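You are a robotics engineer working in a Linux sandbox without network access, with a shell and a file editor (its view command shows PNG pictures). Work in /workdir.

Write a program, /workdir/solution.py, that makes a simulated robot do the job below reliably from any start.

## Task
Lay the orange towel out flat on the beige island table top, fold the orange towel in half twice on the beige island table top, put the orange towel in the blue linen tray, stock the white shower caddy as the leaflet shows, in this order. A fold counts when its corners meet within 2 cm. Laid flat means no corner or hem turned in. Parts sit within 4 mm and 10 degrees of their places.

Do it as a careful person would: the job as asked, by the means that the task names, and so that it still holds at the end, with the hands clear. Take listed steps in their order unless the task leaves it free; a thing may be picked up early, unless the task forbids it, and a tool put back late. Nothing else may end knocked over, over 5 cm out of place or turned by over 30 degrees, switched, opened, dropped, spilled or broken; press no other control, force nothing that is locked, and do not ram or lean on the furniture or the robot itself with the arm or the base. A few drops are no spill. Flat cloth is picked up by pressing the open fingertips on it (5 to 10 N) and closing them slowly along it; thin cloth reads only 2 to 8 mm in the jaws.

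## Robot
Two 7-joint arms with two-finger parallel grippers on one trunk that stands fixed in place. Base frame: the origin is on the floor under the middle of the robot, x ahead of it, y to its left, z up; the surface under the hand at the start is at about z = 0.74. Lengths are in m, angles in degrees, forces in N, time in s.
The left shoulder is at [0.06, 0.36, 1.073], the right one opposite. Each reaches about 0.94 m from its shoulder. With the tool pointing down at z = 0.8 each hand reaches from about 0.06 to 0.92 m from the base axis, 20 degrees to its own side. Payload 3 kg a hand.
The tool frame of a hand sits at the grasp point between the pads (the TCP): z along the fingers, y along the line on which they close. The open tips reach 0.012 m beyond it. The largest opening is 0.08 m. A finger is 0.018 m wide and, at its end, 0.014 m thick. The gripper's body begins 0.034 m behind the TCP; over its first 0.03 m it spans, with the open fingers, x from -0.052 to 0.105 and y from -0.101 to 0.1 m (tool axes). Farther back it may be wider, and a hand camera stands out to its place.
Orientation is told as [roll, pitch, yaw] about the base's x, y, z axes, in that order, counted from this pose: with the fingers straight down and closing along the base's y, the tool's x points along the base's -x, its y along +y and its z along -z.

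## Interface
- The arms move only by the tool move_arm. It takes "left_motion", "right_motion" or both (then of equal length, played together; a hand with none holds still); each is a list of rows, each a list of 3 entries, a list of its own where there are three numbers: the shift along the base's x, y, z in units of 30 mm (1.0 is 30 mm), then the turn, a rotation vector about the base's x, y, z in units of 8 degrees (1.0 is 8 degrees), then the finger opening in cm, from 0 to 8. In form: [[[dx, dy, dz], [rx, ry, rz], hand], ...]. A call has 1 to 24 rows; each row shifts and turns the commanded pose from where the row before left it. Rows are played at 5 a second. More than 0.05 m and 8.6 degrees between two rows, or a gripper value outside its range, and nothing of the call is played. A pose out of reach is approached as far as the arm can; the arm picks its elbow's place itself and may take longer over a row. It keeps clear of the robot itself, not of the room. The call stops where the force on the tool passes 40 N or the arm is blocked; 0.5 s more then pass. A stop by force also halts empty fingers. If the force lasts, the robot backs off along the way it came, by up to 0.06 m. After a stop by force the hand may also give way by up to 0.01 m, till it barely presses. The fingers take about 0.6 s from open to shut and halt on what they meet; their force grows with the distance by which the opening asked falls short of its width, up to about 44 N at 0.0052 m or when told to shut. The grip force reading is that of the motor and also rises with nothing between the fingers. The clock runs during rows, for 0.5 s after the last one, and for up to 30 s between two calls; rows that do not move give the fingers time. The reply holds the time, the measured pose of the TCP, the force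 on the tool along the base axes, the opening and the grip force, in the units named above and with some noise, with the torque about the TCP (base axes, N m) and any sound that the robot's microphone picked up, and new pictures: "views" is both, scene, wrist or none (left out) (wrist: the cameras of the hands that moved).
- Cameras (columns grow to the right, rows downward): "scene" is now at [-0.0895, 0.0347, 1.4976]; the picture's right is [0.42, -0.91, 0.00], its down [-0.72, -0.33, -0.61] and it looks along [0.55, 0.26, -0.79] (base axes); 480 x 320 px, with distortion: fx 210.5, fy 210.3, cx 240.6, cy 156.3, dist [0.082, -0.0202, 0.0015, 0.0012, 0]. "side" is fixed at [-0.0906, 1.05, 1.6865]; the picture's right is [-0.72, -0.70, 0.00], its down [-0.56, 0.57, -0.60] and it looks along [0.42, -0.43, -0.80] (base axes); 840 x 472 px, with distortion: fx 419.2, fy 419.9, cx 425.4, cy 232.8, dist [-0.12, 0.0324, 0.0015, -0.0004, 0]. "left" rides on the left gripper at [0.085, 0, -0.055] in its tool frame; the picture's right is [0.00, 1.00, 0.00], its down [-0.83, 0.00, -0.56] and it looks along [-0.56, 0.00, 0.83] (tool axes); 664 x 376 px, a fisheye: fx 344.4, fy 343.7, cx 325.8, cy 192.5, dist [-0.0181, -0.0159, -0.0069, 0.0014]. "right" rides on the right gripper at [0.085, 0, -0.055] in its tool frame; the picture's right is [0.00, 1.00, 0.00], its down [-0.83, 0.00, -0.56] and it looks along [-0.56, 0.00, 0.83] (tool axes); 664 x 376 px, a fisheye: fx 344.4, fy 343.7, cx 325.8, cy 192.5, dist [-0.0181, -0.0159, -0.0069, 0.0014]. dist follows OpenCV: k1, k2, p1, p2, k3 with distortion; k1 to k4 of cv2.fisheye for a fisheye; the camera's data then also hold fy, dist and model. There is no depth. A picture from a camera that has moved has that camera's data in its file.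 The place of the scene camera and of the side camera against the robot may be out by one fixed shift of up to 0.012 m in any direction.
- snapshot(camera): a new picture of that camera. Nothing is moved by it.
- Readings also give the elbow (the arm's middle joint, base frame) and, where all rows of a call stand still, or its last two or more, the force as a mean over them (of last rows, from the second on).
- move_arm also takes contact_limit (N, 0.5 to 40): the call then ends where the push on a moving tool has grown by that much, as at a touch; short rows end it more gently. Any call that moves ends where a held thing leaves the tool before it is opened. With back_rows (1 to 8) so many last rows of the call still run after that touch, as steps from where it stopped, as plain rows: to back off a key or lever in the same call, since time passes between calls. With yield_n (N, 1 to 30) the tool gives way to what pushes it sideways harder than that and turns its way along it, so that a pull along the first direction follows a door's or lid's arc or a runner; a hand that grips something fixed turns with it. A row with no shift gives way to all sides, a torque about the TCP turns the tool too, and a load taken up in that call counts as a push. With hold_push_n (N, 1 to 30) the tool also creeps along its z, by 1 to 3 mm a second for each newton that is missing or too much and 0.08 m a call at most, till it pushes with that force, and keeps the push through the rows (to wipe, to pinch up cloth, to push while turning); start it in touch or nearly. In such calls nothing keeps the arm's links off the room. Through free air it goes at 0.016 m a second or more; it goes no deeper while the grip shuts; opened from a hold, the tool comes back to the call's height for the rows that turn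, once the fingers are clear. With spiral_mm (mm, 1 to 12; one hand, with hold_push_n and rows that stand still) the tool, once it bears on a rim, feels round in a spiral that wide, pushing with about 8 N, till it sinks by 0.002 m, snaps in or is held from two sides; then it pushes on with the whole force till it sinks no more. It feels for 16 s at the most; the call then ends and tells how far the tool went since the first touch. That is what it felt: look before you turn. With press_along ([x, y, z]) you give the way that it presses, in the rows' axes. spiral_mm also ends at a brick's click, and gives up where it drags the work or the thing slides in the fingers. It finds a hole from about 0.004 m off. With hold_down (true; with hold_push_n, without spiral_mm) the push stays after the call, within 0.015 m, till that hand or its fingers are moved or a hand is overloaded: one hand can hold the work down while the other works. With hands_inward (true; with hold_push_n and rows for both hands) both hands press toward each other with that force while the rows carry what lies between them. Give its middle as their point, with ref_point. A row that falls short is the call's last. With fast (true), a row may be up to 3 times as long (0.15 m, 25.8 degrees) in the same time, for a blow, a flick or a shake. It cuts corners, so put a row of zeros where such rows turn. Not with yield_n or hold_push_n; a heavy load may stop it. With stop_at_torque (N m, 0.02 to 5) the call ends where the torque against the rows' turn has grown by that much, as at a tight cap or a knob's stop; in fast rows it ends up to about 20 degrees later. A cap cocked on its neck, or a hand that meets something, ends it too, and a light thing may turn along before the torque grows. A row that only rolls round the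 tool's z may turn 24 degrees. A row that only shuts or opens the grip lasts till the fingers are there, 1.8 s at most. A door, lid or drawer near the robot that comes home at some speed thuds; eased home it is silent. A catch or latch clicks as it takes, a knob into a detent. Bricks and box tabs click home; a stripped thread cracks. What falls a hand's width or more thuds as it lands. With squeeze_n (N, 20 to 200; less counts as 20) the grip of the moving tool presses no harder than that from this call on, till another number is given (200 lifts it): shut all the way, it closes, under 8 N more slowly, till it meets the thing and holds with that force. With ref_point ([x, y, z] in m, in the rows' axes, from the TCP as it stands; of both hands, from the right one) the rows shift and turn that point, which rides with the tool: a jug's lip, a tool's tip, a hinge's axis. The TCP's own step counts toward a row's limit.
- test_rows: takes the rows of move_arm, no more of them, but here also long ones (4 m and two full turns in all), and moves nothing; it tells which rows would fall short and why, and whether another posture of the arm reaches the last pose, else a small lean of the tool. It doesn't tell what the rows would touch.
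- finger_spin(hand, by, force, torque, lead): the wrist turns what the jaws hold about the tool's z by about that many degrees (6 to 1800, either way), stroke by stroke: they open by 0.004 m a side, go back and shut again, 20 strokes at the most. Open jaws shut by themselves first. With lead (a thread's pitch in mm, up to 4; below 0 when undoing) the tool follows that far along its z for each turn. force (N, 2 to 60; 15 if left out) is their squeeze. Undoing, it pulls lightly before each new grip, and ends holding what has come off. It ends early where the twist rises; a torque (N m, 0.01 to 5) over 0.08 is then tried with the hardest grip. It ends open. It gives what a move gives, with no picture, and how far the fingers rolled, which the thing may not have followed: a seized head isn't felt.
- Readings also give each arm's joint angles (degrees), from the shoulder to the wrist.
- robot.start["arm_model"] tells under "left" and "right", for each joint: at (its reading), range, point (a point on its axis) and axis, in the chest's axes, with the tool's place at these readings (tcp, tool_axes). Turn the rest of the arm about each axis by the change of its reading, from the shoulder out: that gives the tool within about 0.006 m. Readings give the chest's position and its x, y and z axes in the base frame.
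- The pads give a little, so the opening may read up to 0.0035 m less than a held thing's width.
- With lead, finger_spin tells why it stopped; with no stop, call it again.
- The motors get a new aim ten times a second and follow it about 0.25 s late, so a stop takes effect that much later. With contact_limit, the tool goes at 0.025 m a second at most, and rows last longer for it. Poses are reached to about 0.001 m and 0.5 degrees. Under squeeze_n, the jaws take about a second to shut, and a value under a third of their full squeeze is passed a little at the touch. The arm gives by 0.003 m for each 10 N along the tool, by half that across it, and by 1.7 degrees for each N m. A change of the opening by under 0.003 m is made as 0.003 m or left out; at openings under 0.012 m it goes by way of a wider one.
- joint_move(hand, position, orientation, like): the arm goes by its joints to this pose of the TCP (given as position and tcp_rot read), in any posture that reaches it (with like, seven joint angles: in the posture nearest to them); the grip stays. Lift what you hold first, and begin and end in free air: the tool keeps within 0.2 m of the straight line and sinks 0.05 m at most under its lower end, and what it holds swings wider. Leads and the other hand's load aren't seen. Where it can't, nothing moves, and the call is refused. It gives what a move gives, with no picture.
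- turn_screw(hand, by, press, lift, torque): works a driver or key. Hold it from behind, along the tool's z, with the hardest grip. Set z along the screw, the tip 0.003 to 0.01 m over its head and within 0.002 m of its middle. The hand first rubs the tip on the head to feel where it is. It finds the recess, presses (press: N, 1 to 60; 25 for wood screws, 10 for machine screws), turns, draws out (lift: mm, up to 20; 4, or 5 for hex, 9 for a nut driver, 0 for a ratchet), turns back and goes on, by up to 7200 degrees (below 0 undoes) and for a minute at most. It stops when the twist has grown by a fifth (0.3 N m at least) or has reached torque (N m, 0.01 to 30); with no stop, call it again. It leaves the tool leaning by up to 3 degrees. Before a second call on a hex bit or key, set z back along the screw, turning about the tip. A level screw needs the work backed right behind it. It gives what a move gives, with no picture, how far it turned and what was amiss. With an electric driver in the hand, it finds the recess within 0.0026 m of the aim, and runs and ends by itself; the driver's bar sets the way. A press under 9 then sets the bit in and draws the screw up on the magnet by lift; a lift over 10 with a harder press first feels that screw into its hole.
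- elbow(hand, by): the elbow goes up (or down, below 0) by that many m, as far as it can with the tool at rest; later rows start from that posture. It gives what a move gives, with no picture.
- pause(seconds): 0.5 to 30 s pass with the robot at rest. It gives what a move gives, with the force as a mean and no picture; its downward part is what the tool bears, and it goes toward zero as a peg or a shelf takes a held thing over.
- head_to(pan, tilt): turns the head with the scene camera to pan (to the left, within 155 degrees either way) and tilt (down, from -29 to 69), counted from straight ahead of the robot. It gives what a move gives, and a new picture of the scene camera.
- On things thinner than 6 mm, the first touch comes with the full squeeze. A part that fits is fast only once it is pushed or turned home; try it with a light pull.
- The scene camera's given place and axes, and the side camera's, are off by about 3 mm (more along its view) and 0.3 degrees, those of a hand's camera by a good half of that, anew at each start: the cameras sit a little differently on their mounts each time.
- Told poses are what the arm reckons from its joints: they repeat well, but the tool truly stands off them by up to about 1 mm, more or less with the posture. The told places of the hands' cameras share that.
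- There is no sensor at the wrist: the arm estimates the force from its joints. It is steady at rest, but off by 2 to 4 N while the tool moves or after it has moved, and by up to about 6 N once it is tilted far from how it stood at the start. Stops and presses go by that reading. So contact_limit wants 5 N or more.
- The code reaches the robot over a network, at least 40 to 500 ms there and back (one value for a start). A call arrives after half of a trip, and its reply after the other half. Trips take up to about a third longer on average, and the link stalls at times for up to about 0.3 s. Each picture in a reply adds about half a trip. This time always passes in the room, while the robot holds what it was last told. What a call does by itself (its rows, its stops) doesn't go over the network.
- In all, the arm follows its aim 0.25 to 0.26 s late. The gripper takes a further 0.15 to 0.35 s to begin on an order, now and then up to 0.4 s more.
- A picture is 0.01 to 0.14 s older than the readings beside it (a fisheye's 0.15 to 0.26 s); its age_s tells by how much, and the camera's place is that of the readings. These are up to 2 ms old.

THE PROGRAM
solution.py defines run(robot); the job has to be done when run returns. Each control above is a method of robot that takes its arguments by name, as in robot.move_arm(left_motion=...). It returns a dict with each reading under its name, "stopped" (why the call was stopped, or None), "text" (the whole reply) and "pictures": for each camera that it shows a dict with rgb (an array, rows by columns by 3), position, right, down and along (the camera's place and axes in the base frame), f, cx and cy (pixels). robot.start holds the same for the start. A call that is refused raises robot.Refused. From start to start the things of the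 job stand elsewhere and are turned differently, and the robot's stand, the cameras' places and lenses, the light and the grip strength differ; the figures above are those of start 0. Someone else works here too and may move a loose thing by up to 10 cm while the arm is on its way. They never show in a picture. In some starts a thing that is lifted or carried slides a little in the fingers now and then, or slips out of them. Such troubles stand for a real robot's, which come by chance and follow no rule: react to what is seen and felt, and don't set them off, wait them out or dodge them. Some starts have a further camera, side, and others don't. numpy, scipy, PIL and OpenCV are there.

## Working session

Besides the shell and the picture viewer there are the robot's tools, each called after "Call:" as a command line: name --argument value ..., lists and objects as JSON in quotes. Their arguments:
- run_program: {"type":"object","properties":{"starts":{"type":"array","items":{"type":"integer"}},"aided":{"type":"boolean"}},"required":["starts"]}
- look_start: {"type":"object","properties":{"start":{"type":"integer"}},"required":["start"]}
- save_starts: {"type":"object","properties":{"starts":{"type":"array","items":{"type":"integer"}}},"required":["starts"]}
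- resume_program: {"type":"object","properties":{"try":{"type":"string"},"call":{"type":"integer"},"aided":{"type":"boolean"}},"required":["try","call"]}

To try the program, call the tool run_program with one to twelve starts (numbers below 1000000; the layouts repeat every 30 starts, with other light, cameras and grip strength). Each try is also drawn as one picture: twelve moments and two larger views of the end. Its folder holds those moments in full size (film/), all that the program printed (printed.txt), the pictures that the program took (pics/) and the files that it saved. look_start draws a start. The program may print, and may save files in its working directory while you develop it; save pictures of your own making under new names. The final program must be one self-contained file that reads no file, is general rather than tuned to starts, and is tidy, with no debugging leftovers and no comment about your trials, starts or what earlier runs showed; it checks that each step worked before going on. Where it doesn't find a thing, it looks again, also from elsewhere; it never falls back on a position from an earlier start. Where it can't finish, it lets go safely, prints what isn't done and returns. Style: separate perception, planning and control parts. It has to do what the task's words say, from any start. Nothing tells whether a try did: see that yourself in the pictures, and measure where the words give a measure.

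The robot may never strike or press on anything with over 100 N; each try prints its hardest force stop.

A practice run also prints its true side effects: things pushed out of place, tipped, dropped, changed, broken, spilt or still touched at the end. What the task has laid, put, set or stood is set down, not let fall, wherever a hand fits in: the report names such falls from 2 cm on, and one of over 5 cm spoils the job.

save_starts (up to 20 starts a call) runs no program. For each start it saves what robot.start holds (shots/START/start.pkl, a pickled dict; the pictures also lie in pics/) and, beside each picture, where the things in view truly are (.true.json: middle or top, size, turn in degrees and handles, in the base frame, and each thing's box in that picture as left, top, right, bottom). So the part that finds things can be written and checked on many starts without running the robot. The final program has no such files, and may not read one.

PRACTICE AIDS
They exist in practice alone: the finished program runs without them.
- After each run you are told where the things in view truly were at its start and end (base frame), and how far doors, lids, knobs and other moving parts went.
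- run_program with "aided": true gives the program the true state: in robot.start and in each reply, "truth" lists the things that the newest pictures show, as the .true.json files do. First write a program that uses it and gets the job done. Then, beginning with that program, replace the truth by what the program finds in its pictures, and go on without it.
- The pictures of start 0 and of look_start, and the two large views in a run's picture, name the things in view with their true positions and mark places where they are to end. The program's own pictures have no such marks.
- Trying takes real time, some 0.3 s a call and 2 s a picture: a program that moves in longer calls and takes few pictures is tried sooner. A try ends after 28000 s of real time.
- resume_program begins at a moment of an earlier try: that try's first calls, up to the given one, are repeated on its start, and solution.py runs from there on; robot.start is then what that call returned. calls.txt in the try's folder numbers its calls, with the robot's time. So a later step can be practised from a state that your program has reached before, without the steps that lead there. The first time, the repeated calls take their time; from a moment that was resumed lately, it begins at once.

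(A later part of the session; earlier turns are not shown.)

```bash
cd /workdir; cat src/a_head.py src/c_plan.py
```

```text
"""Lay a towel flat, fold it twice, put it in the linen tray, then stock the shower caddy.

The file has four parts: what the things are like, perception (hand cameras only), planning (pure
geometry) and control (the arms, the skills and the job).  Lengths are in m, angles in degrees, and
places are in the robot's base frame.  A pose is a pair (position, rotation matrix).
"""
import functools
import itertools
from collections import namedtuple

import cv2
import numpy as np
from scipy import ndimage, optimize
from scipy.spatial.transform import Rotation

# ======================================================================================================
# The things of the job and basic geometry
# ======================================================================================================

LEFT, RIGHT = "left", "right"
X, Y, Z = np.eye(3)
TABLE_Z = 0.74
BOARD_SIZE = np.array([0.30, 0.26, 0.01])
BOARD_Z = TABLE_Z + BOARD_SIZE[2]
TOWEL_LENGTH, TOWEL_WIDTH = 0.47, 0.30
TRAY_SIZE = np.array([0.33, 0.22])
TRAY_RIM_Z = TABLE_Z + 0.035
CADDY_SIZE = np.array([0.098, 0.194, 0.034])
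CADDY_TOP_Z = BOARD_Z + CADDY_SIZE[2]
POCKET_DEPTH = 0.028
POCKET_PLAY = 0.001


class Trouble(Exception):
    """A step did not work out; the message says what was seen or felt."""


def unit(vector):
    return np.asarray(vector, float) / (norm(vector)[..., None] + 1e-12)


def norm(vector):
    return np.sqrt(np.einsum("...i,...i", vector, vector))


def turn(vector):
    """Rotation matrix of a rotation vector in degrees."""
    return Rotation.from_rotvec(np.radians(vector)).as_matrix()


def turn_between(start, end):
    """Rotation vector, in degrees, that carries one rotation matrix into another."""
    return np.degrees(Rotation.from_matrix(end @ start.T).as_rotvec())


def heading(vector):
    return float(np.degrees(np.arctan2(vector[1], vector[0])))


def toward(angle):
    """Level unit vector with that heading."""
    return np.array([np.cos(np.radians(angle)), np.sin(np.radians(angle)), 0.0])


def wrap(angle, period=360.0):
    return (angle + period / 2) % period - period / 2


def at_height(point, z):
    return np.array([point[0], point[1], z], float)


def tool(yaw=0.0, pitch=0.0, roll=0.0):
    """Rotation of the tool frame, from the angles in which the robot tells it."""
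    return Rotation.from_euler("xyz", [roll, pitch, yaw], degrees=True).as_matrix() @ np.diag([-1.0, 1.0, -1.0])


def compose(outer, inner):
    """The pose, told in the frame of the outer one, in the frame that the outer one is told in."""
    return outer[0] + outer[1] @ inner[0], outer[1] @ inner[1]


def inverse(pose):
    return -pose[1].T @ pose[0], pose[1].T


def carried(points, pose):
    return points @ pose[1].T + pose[0]


def raised(pose, height):
    return pose[0] + Z * height, pose[1]


def lattice(*axes):
    return np.stack(np.meshgrid(*axes, indexing="ij"), -1)


class Solid:
    """A box, or a cylinder about its own z, given by its half sizes."""

    def __init__(self, centre, half, rotation=np.eye(3), round_=False):
        self.centre, self.half = np.asarray(centre, float), np.asarray(half, float)
        self.rotation, self.round = rotation, round_

    def placed(self, pose):
        return Solid(pose[0] + pose[1] @ self.centre, self.half, pose[1] @ self.rotation, self.round)

    def distance(self, points):
        """Signed distance of the points from the surface."""
        x, y, z = np.abs(np.tensordot(self.rotation.T, points - self.centre, (1, -1)))
        x, y = (np.hypot(x, y) - self.half[0], -np.inf) if self.round else (x - self.half[0], y - self.half[1])
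        z = z - self.half[2]
        outside = np.sqrt(np.maximum(x, 0) ** 2 + np.maximum(y, 0) ** 2 + np.maximum(z, 0) ** 2)
        return outside + np.minimum(np.maximum(np.maximum(x, y), z), 0)


def clearance(points, solids):
    """Distance of each point from the nearest of the solids."""
    nearest = np.full(points.shape[:-1], np.inf)
    for solid in solids:
        nearest = np.minimum(nearest, solid.distance(points))
    return nearest


def in_sight(points, eye, solids):
    """Which points have none of the solids between them and the eye."""
    seen, ways, lengths = np.ones(len(points), bool), unit(eye - points), norm(eye - points)
    for solid in solids:
        reach, ahead = norm(solid.half), ((solid.centre - points) * ways).sum(1)
        near = seen & (ahead > -reach) & (norm(points + ways * ahead[:, None] - solid.centre) < reach)
        if near.any():
            steps = np.arange(max(0.002, ahead[near].min() - reach), min(ahead[near].max() + reach, lengths.min()), 0.004)
            seen[near] = (solid.distance(points[near, None] + ways[near, None] * steps[:, None]) > 0).all(1)
    return seen


def rings(profile, count=24):
    """Points of a body of revolution, from (z, radius) pairs."""
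    return np.array([toward(a) * r + Z * z for z, r in profile for a in np.arange(count) * 360 / count])


class Item:
    """A thing for the caddy.  Its frame sits in its middle, z up as it stands, x along its long side."""

    round = False
    trim = ()

    def __init__(self, name, colour, size, pocket):
        self.name, self.colour, self.size, self.pocket = name, colour, np.array(size), np.array(pocket)
        self.height = size[2]

    def solids(self, pose):
        return [part.placed(pose) for part in self.parts]

    def reach_down(self, rotation):
        """How far the lowest point lies under the middle."""
        return -(self.skin @ rotation[2]).min()


class Bottle(Item):
    """A coloured cylinder with a shoulder, a white label round it and a white cap."""

    round = True
    rests = (np.eye(3), turn(90 * Y))
    symmetries = [turn(angle * Z) for angle in range(0, 360, 15)]

    def __init__(self, name, colour, width, height, cap, label, pocket):
        super().__init__(name, colour, (width, width, height), pocket)
        radius, foot, top = width / 2, -height / 2, height / 2
        neck = top - cap[1]
        self.top_width = cap[0]
        self.trim = [Solid(Z * (top - cap[1] / 2), (cap[0] / 2, cap[0] / 2, cap[1] / 2), round_=True)]
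        self.parts = self.trim + [Solid(Z * (foot + neck) / 2, (radius, radius, (neck - foot) / 2), round_=True)]
        self.hull = rings([(foot, radius - 0.002), (foot + 0.003, radius - 0.0002), (neck - 0.009, radius - 0.0002),
                           (neck, cap[0] / 2 + 0.001)])
        self.skin = np.vstack([self.hull, rings([(0, radius), (top, cap[0] / 2)])])
        low, high = foot + np.array(label)
        levels = (foot + 0.007, (foot + low) / 2, low - 0.004, low + 0.004, (low + high) / 2, high - 0.004, high + 0.004)
        self.spots = rings([(z, radius) for z in levels], 16)
        self.spot_normals = unit(self.spots * (1, 1, 0))
        self.spot_tinted = (self.spots[:, 2] < low) | (self.spots[:, 2] > high)


class Block(Item):
    """A coloured block with rounded edges that stands on a narrow side, perhaps with bristles on top."""

    rests = (np.eye(3), turn(90 * X), turn(90 * Y))

    def __init__(self, name, colour, size, rounding, bristles, pocket):
        super().__init__(name, colour, size, pocket)
        self.bristles, self.top_width = bristles, size[1]
        body = Solid(-Z * bristles / 2, (self.size - Z * bristles) / 2)
        if bristles:
            self.trim = [Solid(Z * (size[2] - bristles) / 2, (size[0] / 2 - 0.002, size[1] / 2 - 0.002, bristles / 2))]
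        self.parts = [*self.trim, body]
        self.symmetries = [turn(180 * axis) for axis in (0 * Z, Z, X, Y)[:2 if bristles else 4]]
        signs = lattice(*[(-1, 1)] * 3).reshape(-1, 3)
        bulges = unit(lattice(*[(0, 1)] * 3).reshape(-1, 3)[1:]) * rounding
        self.hull = (body.centre + signs[:, None] * (body.half - rounding + bulges)).reshape(-1, 3)
        self.skin = lattice(np.linspace(-1, 1, 5), (-1, 1), (-1, 0, 1)).reshape(-1, 3) * self.size / 2
        cells = lattice(*[(-1, -0.6, 0, 0.6, 1)] * 3).reshape(-1, 3)
        cells = cells[(np.abs(cells) == 1).sum(1) == 1]
        self.spots, self.spot_normals = body.centre + cells * body.half, np.trunc(cells)
        self.spot_tinted = np.ones(len(cells), bool)


# The leaflet's order.  Pockets are told from the caddy's middle: x to its back, y to its left.
ITEMS = (
    Bottle("green shampoo bottle", "green", 0.035, 0.095, (0.0245, 0.017), (0.037, 0.064), (0.023, 0.062)),
    Bottle("blue shower gel bottle", "blue", 0.035, 0.095, (0.0245, 0.017), (0.037, 0.064), (0.023, 0.0)),
    Bottle("orange lotion bottle", "orange", 0.035, 0.095, (0.0245, 0.017), (0.037, 0.064), (0.023, -0.062)),
    Bottle("purple deodorant bottle", "purple", 0.030, 0.075, (0.021, 0.017), (0.016, 0.044), (-0.027, 0.0)),
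    Block("pink soap bar", "pink", (0.056, 0.022, 0.046), 0.005, 0.0, (-0.027, 0.058)),
    Block("yellow nail brush", "yellow", (0.062, 0.020, 0.046), 0.004, 0.012, (-0.027, -0.058)),
)

CAMERA_PLACE = np.array([0.085, 0, -0.055])
CAMERA_AXES = np.array([[0, 1, 0], [-0.827, 0, -0.562], [-0.562, 0, 0.827]])


def frustum(*ends):
    """The corners, in the tool frame, of a part between two rectangles, each given as (z, x range, y range)."""
    return np.array([lattice(xs, ys, [z])[:, :, 0] for z, xs, ys in ends])


# A finger's pad, slope and root, with y counted outward from the pad's face.
FINGER = (frustum((0.012, (-0.009, 0.009), (0, 0.014)), (-0.007, (-0.009, 0.009), (0, 0.016))),
          frustum((-0.005, (-0.0105, 0.0105), (0.008, 0.016)), (-0.022, (-0.0105, 0.0105), (0.010, 0.027))),
          frustum((-0.022, (-0.0105, 0.0105), (0.008, 0.027)), (-0.034, (-0.0105, 0.0105), (0.008, 0.027))))
# The gripper's nose, body and plug, the camera and its bracket; then the flange and the room for the wrist.
HAND = (frustum((-0.034, (-0.02, 0.02), (-0.1, 0.1)), (-0.05, (-0.032, 0.032), (-0.102, 0.102))),
        frustum((-0.05, (-0.032, 0.032), (-0.102, 0.102)), (-0.1, (-0.032, 0.032), (-0.102, 0.102))),
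        frustum((-0.043, (-0.052, -0.03), (-0.02, 0.02)), (-0.1, (-0.052, -0.03), (-0.02, 0.02))),
        frustum((-0.04, (0.07, 0.105), (-0.025, 0.025)), (-0.09, (0.07, 0.115), (-0.025, 0.025))),
        frustum((-0.07, (0.03, 0.07), (-0.02, 0.02)), (-0.1, (0.03, 0.07), (-0.02, 0.02))))
WRIST = rings([(z, 0.056) for z in np.arange(-0.1, -0.17, -0.012)] + [(-0.17, 0.1), (-0.207, 0.138), (-0.24, 0.138)], 30)


def caddy_solid(caddy):
    """The caddy as a box; its pose is that of the middle of its top face."""
    return Solid(-Z * CADDY_SIZE[2] / 2, CADDY_SIZE / 2).placed(caddy)


def seat(item, caddy):
    """Pose of an item that sits home in its pocket."""
    local = at_height(item.pocket, item.height / 2 - POCKET_DEPTH)
    return caddy[0] + caddy[1] @ local, caddy[1] @ turn(90 * Z)


# ======================================================================================================
# Planning
# ======================================================================================================

SHOULDERS = {LEFT: np.array([0.06, 0.36, 1.073]), RIGHT: np.array([0.06, -0.36, 1.073])}
INWARD = {LEFT: -1, RIGHT: 1}
OTHER = {LEFT: RIGHT, RIGHT: LEFT}
SHORTEST_SPAN, LONGEST_SPAN = 0.245, 0.70
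MOST_TWIST = 152.0
SIGHT_ANGLE = 23.0


# ---- What the arms can reach -------------------------------------------------------------------------

def span(hand, pose):
    """The distance from the shoulder to the wrist that a pose asks for."""
    along = pose[1][:, 2]
    back = SHOULDERS[hand] - (pose[0] - 0.207 * along)
    return np.hypot(back @ along, norm(np.cross(back, along)) - 0.088)


def wrist_bend(hand, pose):
    """The angle of the sixth joint that a pose asks for while the elbow stands upright."""
    along = pose[1][:, 2]
    back = pose[0] - 0.207 * along - SHOULDERS[hand]
    outward = unit(back * (1, 1, 0))
    slope = np.arctan2(along[2], along @ outward)
    ahead, up = back @ outward + 0.088 * np.sin(slope), back[2] - 0.088 * np.cos(slope)
    length = np.hypot(ahead, up)
    forearm = np.arctan2(up, ahead) - np.arccos(np.clip((0.393 ** 2 - 0.327 ** 2 + length ** 2) / (0.786 * length), -1, 1))
    return np.degrees(forearm - slope) - 12


def middle_yaw(hand, place):
    """The yaw at which the last joint stands in the middle of its range."""
    return heading(place - SHOULDERS[hand]) + 45 * INWARD[hand]


def lean_and_yaw(hand, pose):
    """A pose's rotation as a lean (a rotation vector) after a yaw that the wrist reaches without a full turn."""
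    along = pose[1][:, 2]
    lean = unit(np.cross(-Z, along)) * np.degrees(np.arccos(np.clip(-along[2], -1, 1)))
    middle = middle_yaw(hand, pose[0])
    return lean, middle + wrap(heading(-(turn(-lean) @ pose[1])[:, 0]) - middle)


def strain(hand, pose):
    """By how many m the pose stretches or cramps the arm too much; 0 if it is in easy reach."""
    length = span(hand, pose)
    return max(0.0, length - LONGEST_SPAN, SHORTEST_SPAN - length)


def twist(hand, pose):
    return abs(lean_and_yaw(hand, pose)[1] - middle_yaw(hand, pose[0]))


def eased(hand, place, yaw):
    """The pose at a place that leans least, away from the shoulder or toward it, and is in easy reach."""
    middle = middle_yaw(hand, place)
    upright = tool(middle + np.clip(wrap(yaw - middle), -MOST_TWIST, MOST_TWIST))
    axis = unit(np.cross(-Z, place - SHOULDERS[hand]))
    poses = ((place, turn(axis * lean) @ upright) for lean in sorted(range(-50, 61, 2), key=abs))
    return min(poses, key=lambda pose: strain(hand, pose))


def pressing(hand, place, yaw, freedom=45):
    """A pose in reach with both fingertips level, as near as can be to upright at that yaw."""
    def cost(option):
        pose = place, tool(yaw + option[0], option[1])
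        return abs(option[0]) / 30 + abs(option[1]) / 15 + 300 * strain(hand, pose) + max(0, twist(hand, pose) - MOST_TWIST)

    change, pitch = min(itertools.product(range(-freedom, freedom + 1, 15), range(-25, 41, 5)), key=cost)
    return place, tool(yaw + change, pitch)


def apart(middle, gap, splay=0.0):
    """Poses of both hands at the ends of a line along y, facing each other and turned by splay to the robot."""
    return {hand: eased(hand, middle - Y * side * gap / 2, side * (90 + angle))
            for (hand, side), angle in zip(INWARD.items(), np.broadcast_to(splay, 2))}


def along_crease(middle, gap, pitch=0.0, yaw=0.0):
    """Poses of both hands on a crease, their fingers pitched toward the robot as far as both arms allow."""
    line = toward(yaw + 90)

    def poses(option):
        return {hand: (middle - line * side * gap / 2, turn(line * option[0]) @ tool(yaw + 90 * side, -lean))
                for (hand, side), lean in zip(INWARD.items(), option[1:])}

    def cost(option):
        return abs(option[0] - pitch) + 0.7 * sum(option[1:]) + 3000 * sum(strain(*each) for each in poses(option).items())

    return poses(min(itertools.product(np.arange(-20, 56, 5), (3, 9, 15), (3, 9, 15)), key=cost))


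def viewpoint(hand, target, yaw, distance, slant=0.0):
    """A pose whose camera has the target in the clear part of its picture, seen as steeply as reach allows."""
    def pose(angle):
        rotation = tool(yaw, SIGHT_ANGLE - angle)
        return target - rotation @ (turn(-SIGHT_ANGLE * Y) @ Z * distance + CAMERA_PLACE), rotation

    return min(map(pose, np.arange(slant, slant + 45, 3)), key=lambda either: strain(hand, either))


def rows_between(hand, start, end, count):
    """So many poses from after start up to end; the wrist goes the way round that it can."""
    (lean0, yaw0), (lean1, yaw1) = lean_and_yaw(hand, start), lean_and_yaw(hand, end)
    return [(start[0] + (end[0] - start[0]) * share, turn(lean0 + (lean1 - lean0) * share) @ tool(yaw0 + (yaw1 - yaw0) * share))
            for share in np.arange(1, count + 1) / count]


def rows_needed(hand, start, end, step, angle_step):
    """How many rows it takes to keep each within the step and the angle step."""
    poses = [start, *rows_between(hand, start, end, 6)]
    angle = 6 * max(norm(turn_between(a[1], b[1])) for a, b in zip(poses, poses[1:]))
    return max(1, int(np.ceil(max(norm(end[0] - start[0]) / step, angle / angle_step))))


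class Table:
    """Where the work goes on: the front edge, the tray, and the free lane for the towel to the tray's left."""

    def __init__(self, edge, tray):
        self.edge, self.tray = edge, tray
        self.lane = tray.corners[:, 1].max() + TOWEL_WIDTH / 2 + 0.028

    def spot(self, ahead, aside, z):
        """The point so far beyond the front edge and to the left of the lane's middle."""
        return np.array([self.edge + ahead, self.lane + aside, z])

    def is_free(self, place):
        """Whether the fingers can press down there: on the table beside the tray, or well inside the tray."""
        in_tray = Solid(self.tray.middle, (*TRAY_SIZE / 2, 1), self.tray.rotation).distance(place) < -0.06
        return in_tray or place[0] > self.edge - 0.008 and place[1] > self.lane - 0.165

    def rest(self, hand):
        """A pose that keeps the hand out of the lane and out of the other camera's way."""
        return eased(hand, self.spot(0.14, -0.33 * INWARD[hand], 1.02), 45 * INWARD[hand])


# ---- The towel ---------------------------------------------------------------------------------------

def corner_grasp(hand, corner, change=0.0):
    """The pose that pinches up a ridge along a corner's bisector, or turned from it by so much."""
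    place = at_height(corner.tip + toward(corner.inward) * 0.034, TABLE_Z + 0.015)
    return pressing(hand, place, corner.inward + change, 0 if change else 45)


def first_hold(outline, table):
    """The hand and the place by which to pick the towel up: the cleanest corner in reach, or else its middle."""
    for corner in (*outline.corners(), Corner(outline.points[::50].mean(0), 0.0, np.inf)):
        for hand in sorted(INWARD, key=lambda either: INWARD[either] * (corner.tip[1] - table.lane + 0.08)):
            if table.is_free(corner.tip) and not strain(hand, corner_grasp(hand, corner)):
                return hand, corner
    raise Trouble("no part of the towel is in reach")


def flat_sheet(outline):
    """The outline's rectangle if it has the towel's full size, with straight sides and no corner turned in."""
    try:
        sheet = Rectangle(outline)
    except Trouble:
        return None
    full = np.abs(sheet.size - (TOWEL_LENGTH, TOWEL_WIDTH - 0.005)).max() < 0.012
    return sheet if full and sheet.bulge < 0.012 and sheet.corner_gaps.max() < 0.009 else None


def folded_sheet(outline, size, slack):
    """The outline's rectangle; it has the given size only if the layers lie true on each other."""
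    sheet = Rectangle(outline)
    if (sheet.size - size).max() > slack or (size - sheet.size).max() > 0.025 or sheet.bulge > 0.012 + slack:
        raise Trouble(f"the layers do not meet: the towel measures {np.round(sheet.extent, 3)} m")
    return sheet


def short_hem(outline, inward, table):
    """Two clean corners, by hand, that end a short hem from which the cloth lies toward that heading."""
    corners = [corner for corner in outline.corners() if corner.flaw < 35 and table.is_free(corner.tip)]
    for left, right in itertools.permutations(corners, 2):
        hem = {LEFT: left, RIGHT: right}
        line = left.tip - right.tip
        if 0.23 < norm(line) < 0.315 and abs(heading(line) - 90) < 30 and all(
                abs(wrap(corner.inward - heading(toward(inward) + Y * INWARD[hand]))) < 35
                and not strain(hand, corner_grasp(hand, corner))
                for hand, corner in hem.items()):
            return hem
    return None
```

```bash
cd /workdir; cat src/b_see.py
```

```text
# ======================================================================================================
# Perception
# ======================================================================================================

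# Colours as directions and least strengths in the plane (log red/green, log blue/green), counted from
# the table's own beige, so that neither brightness nor colour cast matters.
COLOURS = {"pink": (3, 78, 0.155), "purple": (56, 92, 0.31), "blue": (108, 152, 0.40), "green": (192, 228, 0.40),
           "yellow": (256, 287, 0.33), "orange": (289, 340, 0.30)}
BEIGE = np.array([0.07, -0.17])


def commonest(pairs, guess, reach):
    """The commonest of the pairs of values that lie within reach of a guess."""
    counts, *edges = np.histogram2d(*pairs.T, 50, np.column_stack([guess - reach, guess + reach]))
    cell = np.unravel_index(ndimage.gaussian_filter(counts, 1.5).argmax(), counts.shape)
    return np.array([edge[index:index + 2].mean() for edge, index in zip(edges, cell)])


class View:
    """A picture of a hand camera, with its geometry and its colours."""

    def __init__(self, picture, opening, mount=np.zeros(6), tone=None):
        self.rgb = np.asarray(picture["rgb"])
        u, _, vt = np.linalg.svd(np.array([picture["right"], picture["down"], picture["along"]], float))
        self.told = np.array(picture["position"], float), u @ vt
        self.focal = np.array([picture["f"], picture["fy"]])
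        self.middle = np.array([picture["cx"], picture["cy"]])
        self.distortion = np.array(picture["dist"], float)
        self.remount(mount)
        self.usable, self.masks = self._usable(opening), {}
        self._measure_colours(tone)

    def remount(self, mount):
        """Correct the camera's told pose by a shift and a turn in its own axes."""
        place, axes = self.told
        self.place, self.axes = place + mount[:3] @ axes, turn(mount[3:]).T @ axes

    def _stretch(self, angle):
        square = np.minimum(angle, 1.35) ** 2
        return 1 + square * np.polyval(self.distortion[::-1], square)

    def _pixels(self, local):
        off_axis = np.hypot(local[..., 0], local[..., 1]) + 1e-12
        angle = np.arctan2(off_axis, local[..., 2])
        return local[..., :2] * (angle * self._stretch(angle) / off_axis)[..., None] * self.focal + self.middle

    def project(self, points):
        return self._pixels((points - self.place) @ self.axes.T)

    def rays(self, pixels):
        flat = (pixels - self.middle) / self.focal
        radius = norm(flat) + 1e-12
        angle = radius
        for _ in range(8):
            angle = radius / self._stretch(angle)
        return np.concatenate([flat * (np.sin(angle) / radius)[..., None], np.cos(angle)[..., None]], -1) @ self.axes

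    def on_level(self, pixels, z):
        rays = self.rays(pixels)
        return self.place + rays * ((z - self.place[2]) / np.minimum(rays[..., 2], -1e-3))[..., None]

    def sample(self, image, points):
        """Values of a one-channel image where the points appear; 0 outside the picture."""
        pixels = self.project(points)
        return ndimage.map_coordinates(image, [pixels[..., 1], pixels[..., 0]], np.float32, order=1)

    def shows(self, points, solids=()):
        """Which points lie in the picture with neither the fingers nor one of the solids before them."""
        return (self.sample(self.usable, points) > 0.99) & in_sight(points, self.place, solids)

    def _usable(self, opening):
        """The part of the picture that is not taken by the lens's rim or the hand's own fingers."""
        height, width = self.rgb.shape[:2]
        columns, rows = np.meshgrid(np.arange(width), np.arange(height))
        usable = (norm((np.dstack([columns, rows]) - self.middle) / self.focal) < 1.0).astype(np.uint8)
        for side, section in itertools.product((-1, 1), FINGER):
            points = section.reshape(-1, 3) * (1, side, 1) + Y * side * opening / 2
            hull = cv2.convexHull(np.round(self._pixels((points - CAMERA_PLACE) @ CAMERA_AXES.T)).astype(np.int32))
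            cv2.fillConvexPoly(usable, hull, 0)
        return cv2.erode(usable, np.ones((11, 11), np.uint8), borderType=cv2.BORDER_CONSTANT, borderValue=0)

    def _measure_colours(self, tone):
        """Count the colours from the table's; where little of it shows, from the tone that it had before."""
        smooth = cv2.GaussianBlur(self.rgb.astype(np.float32), (0, 0), 0.8) + 3
        self.grey = self.rgb.astype(np.float32).mean(2)
        chroma, bright = np.log(smooth[..., ::2] / smooth[..., 1:2]), (smooth[..., 1] > 100) & (self.usable > 0)
        self.tone = tone or (commonest(chroma[bright], BEIGE, 0.25), 180.0)
        table = (norm(chroma - self.tone[0]) < 0.05) & bright
        if table.sum() > 20000:
            self.tone = np.median(chroma[table], 0), np.median(smooth[..., 1][table])
        self.chroma, self.light = chroma - self.tone[0], smooth[..., 1] / self.tone[1]
        self.strength = norm(self.chroma) * (smooth.max(2) > 35)
        self.hue = np.degrees(np.arctan2(self.chroma[..., 1], self.chroma[..., 0])) % 360

    def mask(self, colour):
        if colour not in self.masks:
            self.masks[colour] = self._mask(colour)
        return self.masks[colour]

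    def _mask(self, colour):
        low, high, least = COLOURS[colour]
        mask = ((self.hue > low) & (self.hue < high) & (self.strength > least)).astype(np.uint8) & self.usable
        if colour == "pink":
            mask &= (self.hue < 50) | (cv2.dilate(self.mask("purple"), np.ones((15, 15), np.uint8)) == 0)
        return mask if colour == "purple" else cv2.morphologyEx(mask, cv2.MORPH_OPEN, np.ones((3, 3), np.uint8))

    def bare_table(self):
        return ((self.strength < 0.11) & (self.chroma[..., 1] < 0.06) & (self.light > 0.5)).astype(np.uint8) & self.usable

    def bare_board(self):
        return ((np.abs(self.hue - 152) < 22) & (np.abs(self.strength - 0.17) < 0.07) & (self.light > 0.4)) * self.usable


class Plan:
    """A level grid over the table, for laying pictures out as if seen from straight above."""

    def __init__(self, low, high, step, z):
        self.low, self.step = np.array(low[:2], float), step
        self.points = lattice(np.arange(low[0], high[0], step), np.arange(low[1], high[1], step), [z])[:, :, 0]

    def share(self, views, image_of):
        """For each cell: the share of the views seeing it that mark it, and the number that see it."""
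        seen = sum(view.sample(view.usable, self.points) for view in views)
        marked = sum(view.sample(image_of(view), self.points) for view in views)
        return marked / np.maximum(seen, 0.5), seen

    def place(self, cells):
        """Places of (column, row) pairs, the way OpenCV gives them."""
        return self.low + np.asarray(cells, float)[..., ::-1] * self.step

    def lookup(self, image, points):
        cells = (np.asarray(points)[..., :2] - self.low) / self.step
        return ndimage.map_coordinates(image.astype(np.float32), [cells[..., 0], cells[..., 1]], order=1)


# ---- The towel, the tray and the table's edge --------------------------------------------------------

Corner = namedtuple("Corner", "tip inward flaw")


def largest_patch(view, colour):
    """The pixels round the largest patch of a colour."""
    mask = view.mask(colour)
    if mask.sum() > 500:
        mask = mask & (view.strength > 0.45 * np.percentile(view.strength[mask > 0], 60))
    pixels = max(cv2.findContours(mask, cv2.RETR_EXTERNAL, cv2.CHAIN_APPROX_NONE)[0], key=cv2.contourArea, default=None)
    if pixels is None or cv2.contourArea(pixels) < 1200:
        raise Trouble(f"no large {colour} thing is in view")
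    return pixels[:, 0]


class Outline:
    """The rim of the largest patch of a colour, laid on a level, as points 1 mm apart that run to the left."""

    def __init__(self, view, colour, z):
        self.view, pixels = view, largest_patch(view, colour)
        points = view.on_level(ndimage.gaussian_filter1d(pixels.astype(float), 1.2, axis=0, mode="wrap"), z).clip(-2, 2)
        hidden = cv2.dilate(1 - view.usable, np.ones((7, 7), np.uint8))[pixels[:, 1], pixels[:, 0]]
        run = np.append(0, np.cumsum(norm(np.diff(points, axis=0))))
        marks = np.arange(0, run[-1], 0.001)
        self.points = np.column_stack([np.interp(marks, run, column) for column in points.T])
        self.hidden = np.interp(marks, run, hidden) > 0
        self.area = np.cross(self.points, np.roll(self.points, -1, 0))[:, 2].sum() / 2
        if self.area < 0:
            self.points, self.hidden, self.area = self.points[::-1], self.hidden[::-1], -self.area
        self.middle = (self.points.min(0) + self.points.max(0)) / 2

    def _opening(self, near, far):
        """At each point: the angle between the rim's chords from near to far mm on either side, and its bisector."""
        ahead, behind = (unit(np.roll(self.points, side * far, 0) - np.roll(self.points, side * near, 0)) for side in (-1, 1))
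        return np.degrees(np.arctan2(np.cross(ahead, behind)[:, 2], (ahead * behind).sum(1))) % 360, ahead + behind

    def corners(self):
        """The pointed places, those first that look most like a true corner of the cloth."""
        angles, inward = self._opening(0, 30)
        flaws = np.abs(self._opening(16, 36)[0] - 89) + np.abs(self._opening(4, 16)[0] - 96)
        pointed = (angles == ndimage.minimum_filter1d(angles, 60, mode="wrap")) & (angles < 150)
        pointed &= ~ndimage.maximum_filter1d(self.hidden, 30, mode="wrap")
        return [Corner(self.points[index], heading(inward[index]), flaws[index])
                for index in sorted(np.nonzero(pointed)[0], key=flaws.__getitem__)]


class Rectangle:
    """The rectangle whose sides follow an outline; its x is the axis nearest to the base's x."""

    def __init__(self, outline):
        angle = wrap(cv2.minAreaRect(outline.points[:, :2].astype(np.float32))[2], 90)
        for _ in range(3):
            self.rotation = turn(angle * Z)
            local = (outline.points @ self.rotation)[:, :2]
            low, high = local.min(0), local.max(0)
            self.extent = high - low
            shares = (local - (low + high) / 2) / self.extent
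            sides, slopes = [], []
            for axis, sign in itertools.product((0, 1), (-1, 1)):
                side = local[(sign * shares[:, axis] > 0.2) & (np.abs(shares[:, 1 - axis]) < 0.38)]
                if len(side) < 20:
                    raise Trouble("the outline is no rectangle")
                sides.append(np.median(side[:, axis]))
                slopes.append(np.polyfit(side[:, 1 - axis], side[:, axis], 1)[0] * (1 if axis else -1))
            angle += np.degrees(np.average(slopes, weights=np.repeat(self.extent[::-1] ** 2, 2)))
        self.yaw, sides = heading(self.rotation[:, 0]), np.reshape(sides, (2, 2))
        self.size = sides[:, 1] - sides[:, 0]
        self.middle = self.rotation @ at_height(sides.mean(1), outline.middle[2])
        self.corners = self.middle + np.array([at_height(self.size / 2 * signs, 0) for signs in
                                               ((-1, -1), (1, -1), (1, 1), (-1, 1))]) @ self.rotation.T
        self.corner_gaps = norm(self.corners[:, None] - outline.points).min(1)
        self.bulge = np.abs(Solid(self.middle, (*self.size / 2, 1), self.rotation).distance(outline.points)).max()
        self.whole = not outline.hidden.any()


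def hanging_length(view, held):
    """How far the towel hangs down from the point where it is held, seen from its side."""
    try:
        rays = view.rays(largest_patch(view, "orange").astype(float))
    except Trouble:
        return 0.25
    heights = view.place[2] + rays[:, 2] * abs(held[1] - view.place[1]) / np.maximum(np.abs(rays[:, 1]), 0.05)
    return float(np.clip(held[2] - heights.min(), 0.25, np.hypot(TOWEL_LENGTH, TOWEL_WIDTH) - 0.025))


def front_edge(view, tray):
    """The x at which the table begins, from the step from the dark floor to the beige top before the tray."""
    front = tray.corners[:, 0].min()
    plan = Plan((front - 0.16, tray.middle[1] - 0.05), (front - 0.008, tray.middle[1] + 0.3), 0.001, TABLE_Z)
    seen = view.sample(view.usable, plan.points) > 0.99
    rises = np.diff(view.sample(view.light, plan.points), axis=0) * (seen[1:] & seen[:-1])
    rises = ndimage.gaussian_filter1d(np.median(rises, 1), 1.5)
    if rises.max() < 0.02:
        raise Trouble("the table's front edge is not in view")
    return plan.points[rises.argmax(), 0, 0]


# ---- The items for the caddy -------------------------------------------------------------------------

def colour_patches(view, colour, distance=None):
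    """The labels of the patches of a colour small enough to be (part of) an item, and the mask of the larger ones."""
    _, labels, stats, centres = cv2.connectedComponentsWithStats(view.mask(colour))
    distance = distance or norm(view.on_level(centres, BOARD_Z + 0.03) - view.place)
    index = np.arange(len(stats), dtype=np.int32)
    large = (stats[:, 2:4].max(1) / view.focal[0] * distance > 0.16) & (index > 0)
    return (index * (~large & (stats[:, 4] >= 12))).take(labels), large.astype(np.uint8).take(labels)


class Silhouette:
    """An item's coloured part in one view, as planes through the camera that touch it all round.

    It is made of the patches that lie mostly within a margin of where the given points appear.
    """

    def __init__(self, view, item, points, margin):
        self.view, self.normals = view, np.empty((0, 3))
        distance = norm(points.mean(0) - view.place)
        labels, self.merged = colour_patches(view, item.colour, distance)
        self.mask = (labels > 0).astype(np.uint8)
        rows, columns = np.nonzero(self.mask)
        rays, index = view.rays(np.stack([columns, rows], -1).astype(float)), labels[rows, columns]
        close = (rays @ unit(points - view.place).T).max(1) > np.cos(margin / distance)
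        rays = rays[(np.bincount(index, close) > 0.6 * np.bincount(index))[index]]
        if len(rays) < 40:
            return
        ahead = unit(rays.mean(0))
        across = unit(np.cross(ahead, view.axes[1]))
        angles = np.radians(np.arange(0, 360, 10.0))[:, None]
        outward = np.cos(angles) * across + np.sin(angles) * np.cross(ahead, across)
        slopes = (rays / (rays @ ahead)[:, None] @ outward.T).max(0) + 0.2 / view.focal[0]
        self.normals = unit(outward - slopes[:, None] * ahead)


def fit_pose(item, pose, silhouettes, freedoms, others, spreads=(0.003, 0.0)):
    """Move a pose till the item's hull touches the planes of the silhouettes.

    Each row of freedoms is a shift and a turn by one standard deviation.  Returns the pose and the
    misfit, from 0 (all planes are touched) to 1.
    """
    amounts, moved, misfit = np.zeros(len(freedoms)), pose, 1.0
    for spread in spreads:
        hull = carried(item.hull, moved)
        hiding = [*others, *(part.placed(moved) for part in item.trim)]
        planes = []
< truncated lines 281-337 >
    return turn(unit(axis) * np.degrees(np.arcsin(norm(axis)))) @ rotation


def resting(item, place, rotation, ground):
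    return at_height(place, ground + item.reach_down(rotation)), rotation


SLIDING = np.diag([0.03, 0.03, 0, 0, 0, 30])[[0, 1, 5]]
LEANING = np.diag([0.03, 0.03, 0.002, 10, 10, 30])
SINKING = np.diag([0.001, 0.001, 0.02, 1.5, 1.5, 1.0])
COCKING = np.diag([0.01, 0.001, 0.02, 2.0, 20.0, 1.0])
SLIPPING = np.diag([0.006, 0.0005, 0.006, 0.2, 10.0, 0.2])


def along_axes(freedoms, rotation):
    """Freedoms that are told along the axes of a frame, in the base's axes."""
    return np.hstack([freedoms[:, :3] @ rotation.T, freedoms[:, 3:] @ rotation.T])


def settle(item, pose, silhouettes, others, grounds):
    """The best fit with the item level on one of the grounds, or leaning on the board's edge."""
    rotation = levelled(item, pose[1])
    level, misfit = min((fit_pose(item, resting(item, pose[0], rotation, ground), silhouettes, SLIDING, others)
                         for ground in grounds), key=lambda fit: fit[1])
    leaning = fit_pose(item, level, silhouettes, LEANING, others)[0]
    leaning, leaning_misfit = fit_pose(item, resting(item, *leaning, TABLE_Z), silhouettes, LEANING, others)
    tilt = norm(turn_between(levelled(item, leaning[1]), leaning[1]))
    proof = 0.06 if not item.round and abs(rotation[2, 1]) < 0.5 else 0.2
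    return (leaning, leaning_misfit) if 5 < tilt < 35 and leaning_misfit < misfit - proof else (level, misfit)


def silhouettes_at(item, pose, views, margin=0.02):
    return [Silhouette(view, item, carried(item.spots[::3], pose), margin) for view in views]


def support(silhouettes):
    return sum(len(silhouette.normals) > 0 for silhouette in silhouettes)


def refine_item(item, pose, views, others):
    """The item's pose if the views, and the last one in particular, show it near the given one; else None."""
    silhouettes = silhouettes_at(item, pose, views)
    if pose[0][2] - item.reach_down(pose[1]) > BOARD_Z + 0.003:
        found, misfit = fit_pose(item, pose, silhouettes, LEANING * (1, 1, 3, 0.3, 0.3, 0.1), others)
    else:
        found, misfit = settle(item, pose, silhouettes, others, (TABLE_Z, BOARD_Z))
    sound = misfit < 0.45 and max(paint_misfit(item, found, some, others) for some in (silhouettes, silhouettes[-1:])) < 0.3
    return found if sound and norm(found[0] - pose[0]) < 0.02 else None


def has_left(item, pose, view, others):
    """Whether the view has the item's place in plain sight, and the item is not there."""
    spots = carried(item.spots[item.spot_tinted], pose)
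    return view.shows(spots, others).mean() > 0.8 and view.sample(view.mask(item.colour), spots).mean() < 0.15


def held_pose(item, pose, grip, view):
    """The pose of the item between the fingers: the given one, unless the view shows a slip; None if it shows neither."""
    silhouettes = silhouettes_at(item, pose, [view], 0.025)
    found, misfit = fit_pose(item, pose, silhouettes, along_axes(SLIPPING, grip[1]), [], (0.006, 0.002, 0.0))
    if misfit < 0.35:
        return found if norm(carried(item.skin, found) - carried(item.skin, pose)).max() > 0.009 else pose
    return pose if paint_misfit(item, pose, silhouettes, []) < 0.3 else None


def pose_in_pocket(item, caddy, views, others):
    """The pose of an item that stands in its pocket, home or not, upright or cocked; None if it does not show there."""
    home = seat(item, caddy)
    silhouettes = silhouettes_at(item, raised(home, 0.01), views)
    tries = [(raised(home, height), SINKING, 0.0) for height in (0.0, 0.015)]
    tries += [((home[0] + Z * 0.015, home[1] @ turn(tilt * Y)), along_axes(COCKING, home[1]), 0.25)
              for tilt in (() if item.round else (-25, 25))]
    fits = []
    for start, freedoms, doubt in tries:
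        found, misfit = fit_pose(item, start, silhouettes, freedoms, others)
        if not doubt or found[0][2] - item.reach_down(found[1]) > CADDY_TOP_Z - POCKET_DEPTH - 0.002:
            fits.append((misfit + paint_misfit(item, found, silhouettes, others) + doubt, found))
    misfit, found = min(fits, key=lambda fit: fit[0])
    return found if misfit < 0.8 and norm((found[0] - home[0])[:2]) < 0.012 else None


def is_home(item, pose, caddy, within):
    return pose is not None and pose[0][2] < seat(item, caddy)[0][2] + within and is_upright(pose, 8)


def likely_places(item, views, low, high):
    """The places that lie close to a patch of the item's colour in the most views."""
    points = lattice(np.arange(low[0], high[0], 0.008), np.arange(low[1], high[1], 0.008),
                     np.arange(TABLE_Z + 0.012, BOARD_Z + item.height * 0.7, 0.01)).reshape(-1, 3)
    scores = np.zeros(len(points))
    for view in views:
        labels, large = colour_patches(view, item.colour)
        apart = view.sample(ndimage.distance_transform_edt(labels == 0), points) * norm(points - view.place) / view.focal[0]
        scores += view.sample(view.usable & (1 - large), points) * (np.exp(-(apart / 0.02) ** 2) - 0.25) * labels.any()
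    places = []
    while len(places) < 3 and scores.max() > 1.0:
        near = norm(points - points[scores.argmax()]) < 0.06
        places.append(points[near & (scores > 0.8 * scores.max())].mean(0))
        scores[near] = 0
    return places


def find_item(item, views, low, high, others, grounds):
    """Search the region for an item in any of the ways in which it can rest; returns the misfit and the pose."""
    best = 0.8, None
    for place in likely_places(item, views, low, high):
        silhouettes = [Silhouette(view, item, place[None], item.height * 0.9) for view in views]
        if support(silhouettes) < 2:
            continue
        fits = []
        for rest, ground in itertools.product(item.rests, grounds(place)):
            for yaw in range(0, 180 if not item.round else 360 if rest[2, 2] < 0.5 else 1, 45):
                start = resting(item, place, turn(yaw * Z) @ rest, ground)
                pose, misfit = fit_pose(item, start, silhouettes, SLIDING, others, (0.012, 0.003))
                fits.append((misfit + paint_misfit(item, pose, silhouettes, others), pose))
        for _, start in sorted(fits, key=lambda fit: fit[0])[:3]:
            silhouettes = silhouettes_at(item, start, views)
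            pose, misfit = settle(item, start, silhouettes, others, grounds(start[0]))
            misfit += paint_misfit(item, pose, silhouettes, others) + 1 / max(1, support(silhouettes)) ** 2
            if misfit < best[0] and (pose[0][:2] > low[:2]).all() and (pose[0][:2] < high[:2]).all():
                best = misfit, pose if item.round else top_side_up(item, pose, views)
        if best[0] < 0.35:
            break
    return best


def find_items(items, views, low, high, caddy, board, fixed):
    """The poses of those items that show.  The poorly fitting ones are sought again, with the others hiding them."""
    def grounds(place):
        on_caddy = caddy_solid(caddy).distance(at_height(place, CADDY_TOP_Z)) < 0.015
        off_board = Solid(board.centre, board.half + Z, board.rotation).distance(place)
        return ([TABLE_Z] * bool(off_board > -0.025) + [BOARD_Z] * bool(off_board < 0.025)
                + [CADDY_TOP_Z - POCKET_DEPTH, CADDY_TOP_Z] * bool(on_caddy))

    fits = {item: (np.inf, None) for item in items}
    for good_enough in (0.0, 0.35):
        for item in sorted(items, key=lambda each: fits[each][0]):
            if fits[item][0] > good_enough:
                others = [solid for other, (misfit, pose) in fits.items() if other is not item and misfit < 0.6
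                          for solid in other.solids(pose)]
                fits[item] = find_item(item, views, low, high, fixed + others, grounds)
    return {item: pose for item, (_, pose) in fits.items() if pose is not None}


def top_side_up(item, pose, views):
    """Of the two poses that give a block the same silhouettes, the one with its top at the right end."""
    flipped = pose[0] - pose[1][:, 2] * item.bristles, pose[1] @ turn(180 * Y)
    if abs(pose[1][2, 2]) > 0.7:
        return pose if pose[1][2, 2] > 0 else flipped
    return max(pose, flipped, key=lambda either: bristle_texture(item, either, views) if item.bristles else 0)


# ---- The caddy ---------------------------------------------------------------------------------------

def caddy_rims():
    """Points on the edges of the caddy's top, in its frame, and at each the direction that leads off the top."""
    def box(middle, half, spacing, sense):
        return [(middle + out * side * (out @ half) + along * shift, out * side * sense)
                for out, along in ((X, Y), (Y, X)) for side in (-1, 1)
                for shift in np.linspace(-1, 1, int(2 * along @ half / spacing)) * (along @ half - 0.005)]

    rims = box(np.zeros(3), CADDY_SIZE / 2, 0.011, 1)
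    for item in ITEMS:
        middle, half = at_height(item.pocket, 0), at_height(item.size[1::-1] / 2 + POCKET_PLAY, 0)
        spokes = map(toward, range(0, 360, 15))
        rims += [(middle + spoke * half[0], -spoke) for spoke in spokes] if item.round else box(middle, half, 0.0055, -1)
    return np.swapaxes(rims, 0, 1)


RIM_POINTS, RIM_INWARD = caddy_rims()


def spot_caddy(views, low, high):
    """Rough pose of the caddy: the one that best matches its white top and dark pockets."""
    plan = Plan(low, high, 0.003, CADDY_TOP_Z)
    whiteness = plan.share(views, lambda view: np.clip(view.light - 2 * view.strength, 0, 1.3) * view.usable)[0]
    cells = lattice(*[np.arange(-38, 39) * plan.step] * 2, [0.0])[:, :, 0]
    holes = [Solid(at_height(item.pocket, 0), (*(item.size[1::-1] / 2 + POCKET_PLAY), 1), round_=item.round)
             for item in ITEMS]
    matches = []
    for yaw in range(-90, 91, 5):
        local = cells @ turn(yaw * Z)
        outside = Solid((0, 0, 0), (*CADDY_SIZE[:2] / 2, 1)).distance(local)
        white = (outside < 0) & (clearance(local, holes) > 0)
        template = np.where(outside < 0.006, white - white[outside < 0.006].mean(), 0).astype(np.float32)
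        scores = cv2.matchTemplate(whiteness.astype(np.float32), template, cv2.TM_CCORR) / (template ** 2).sum()
        _, score, _, cell = cv2.minMaxLoc(scores)
        matches.append((score, (at_height(plan.place(np.array(cell) + 38), CADDY_TOP_Z), turn(yaw * Z))))
    return max(matches, key=lambda match: match[0])[1]


def find_board(views, caddy):
    """The board that the caddy stands on, square to it, as a solid."""
    plan = Plan((-0.32, -0.32), (0.32, 0.32), 0.002, 0.0)
    plan.points = carried(plan.points, (at_height(caddy[0], BOARD_Z), caddy[1]))
    votes = plan.share(views, View.bare_board)[0] - plan.share(views, View.bare_table)[0]
    votes[caddy_solid(caddy).distance(plan.points) < 0.005] = 1
    template = np.ones(np.round(BOARD_SIZE[:2] / plan.step).astype(int), np.float32)
    _, score, _, cell = cv2.minMaxLoc(cv2.matchTemplate(votes.astype(np.float32), template, cv2.TM_CCORR))
    if score < 0.3 * template.size:
        raise Trouble("the board under the caddy does not show")
    middle = at_height(plan.place(cell) + (BOARD_SIZE[:2] - plan.step) / 2, BOARD_Z - BOARD_SIZE[2] / 2 - CADDY_TOP_Z)
    return Solid(middle, BOARD_SIZE / 2).placed(caddy)


def free_spots(views, low, high):
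    """Places on the table, and how far from each the views show nothing but bare table."""
    plan = Plan(low, high, 0.005, TABLE_Z)
    share, seen = plan.share(views, View.bare_table)
    bare = np.pad(ndimage.median_filter((share * seen > 0.9) & (share > 0.3), 3), 1)
    radii = ndimage.distance_transform_edt(bare)[1:-1, 1:-1] * plan.step
    return plan.points[::4, ::4].reshape(-1, 3), radii[::4, ::4].ravel()


def find_heap(views, low, high):
    """The crumpled towel, as posts that stand where the views agree on a large orange patch."""
    plan = Plan(low, high, 0.025, TABLE_Z + 0.02)
    share, seen = plan.share(views, lambda view: colour_patches(view, "orange")[1])
    return [Solid(place, (0.018, 0.018, 0.042), round_=True) for place in plan.points[(share > 0.7) & (seen > 1.5)]]


def rim_pixels(view, caddy, others, search):
    """Which rim points the view shows as a step from bright to dark, and the pixels of these steps."""
    points, inward = carried(RIM_POINTS, caddy), RIM_INWARD @ caddy[1].T
    step = 0.00025
    offsets = np.arange(-search - 0.001, search + 0.001, step)
    lines = points[:, None] + inward[:, None] * offsets[:, None]
    drops = -ndimage.gaussian_filter1d(view.sample(view.grey, lines), 0.0006 / step, axis=1, order=1, mode="nearest")
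    peak = drops[:, 4:-4].argmax(1) + 4
    before, top, after = (drops[np.arange(len(peak)), peak + shift] for shift in (-1, 0, 1))
    offset = offsets[peak] + step * np.clip(0.5 * (before - after) / np.minimum(before - 2 * top + after, -1e-6), -1, 1)
    found = points + inward * offset[:, None]
    good = (top > 2.0) & (top >= np.maximum(before, after)) & (view.sample(view.strength, found) < 0.3)
    for shift in (-0.002, 0.002):
        good &= view.shows(found + inward * shift, others)
    return np.nonzero(good)[0], view.project(found[good])


def rims_in_sight(view, caddy, others):
    return view.shows(carried(RIM_POINTS + RIM_INWARD * 0.002, caddy), others).sum()


def fit_caddy(caddy, views, others, mount, calibrate=False):
    """Refine the caddy's pose on its rims and, if asked, the camera's mount with it.

    Returns the pose and the mount, or None if the rims are not where they should be.
    """
    scale = np.array([0.02, 0.02, 10, 0.0003] + [0.0015] * 3 + [0.2] * 3)
    start, first_mount = caddy, mount

    def apply(amounts):
        change = np.pad(amounts, (0, 10 - len(amounts))) * scale
        for view in views:
            view.remount(first_mount + change[4:])
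        return (start[0] + at_height(change, 0), turn(change[2] * Z) @ start[1]), first_mount + change[4:], change[3]

    def gaps(amounts, rims):
        (middle, rotation), _, bloom = apply(amounts)
        return np.concatenate([(((view.on_level(pixels, middle[2]) - middle) @ rotation - RIM_POINTS[index])
                                * RIM_INWARD[index]).sum(1) - bloom for view, (index, pixels) in zip(views, rims)])

    def costs(amounts, rims, spread):
        return np.concatenate([np.arcsinh(gaps(amounts, rims) / spread), amounts])

    amounts = np.zeros(10 if calibrate else 4)
    for search, spread in ((0.007, 0.002), (0.003, 0.0007), (0.0015, 0.0004)):
        rims = [rim_pixels(view, caddy, others, search) for view in views]
        if sum(len(index) for index, _ in rims) < 20:
            break
        amounts = optimize.least_squares(costs, amounts, args=(rims, spread), diff_step=1e-4, max_nfev=15).x
        caddy, mount, _ = apply(amounts)
    else:
        expected = sum(rims_in_sight(view, caddy, others) for view in views)
        if (np.abs(gaps(amounts, rims)) < 0.0008).sum() > max(18, 0.45 * expected):
            return caddy, mount
    apply(amounts * 0)
    return None
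```

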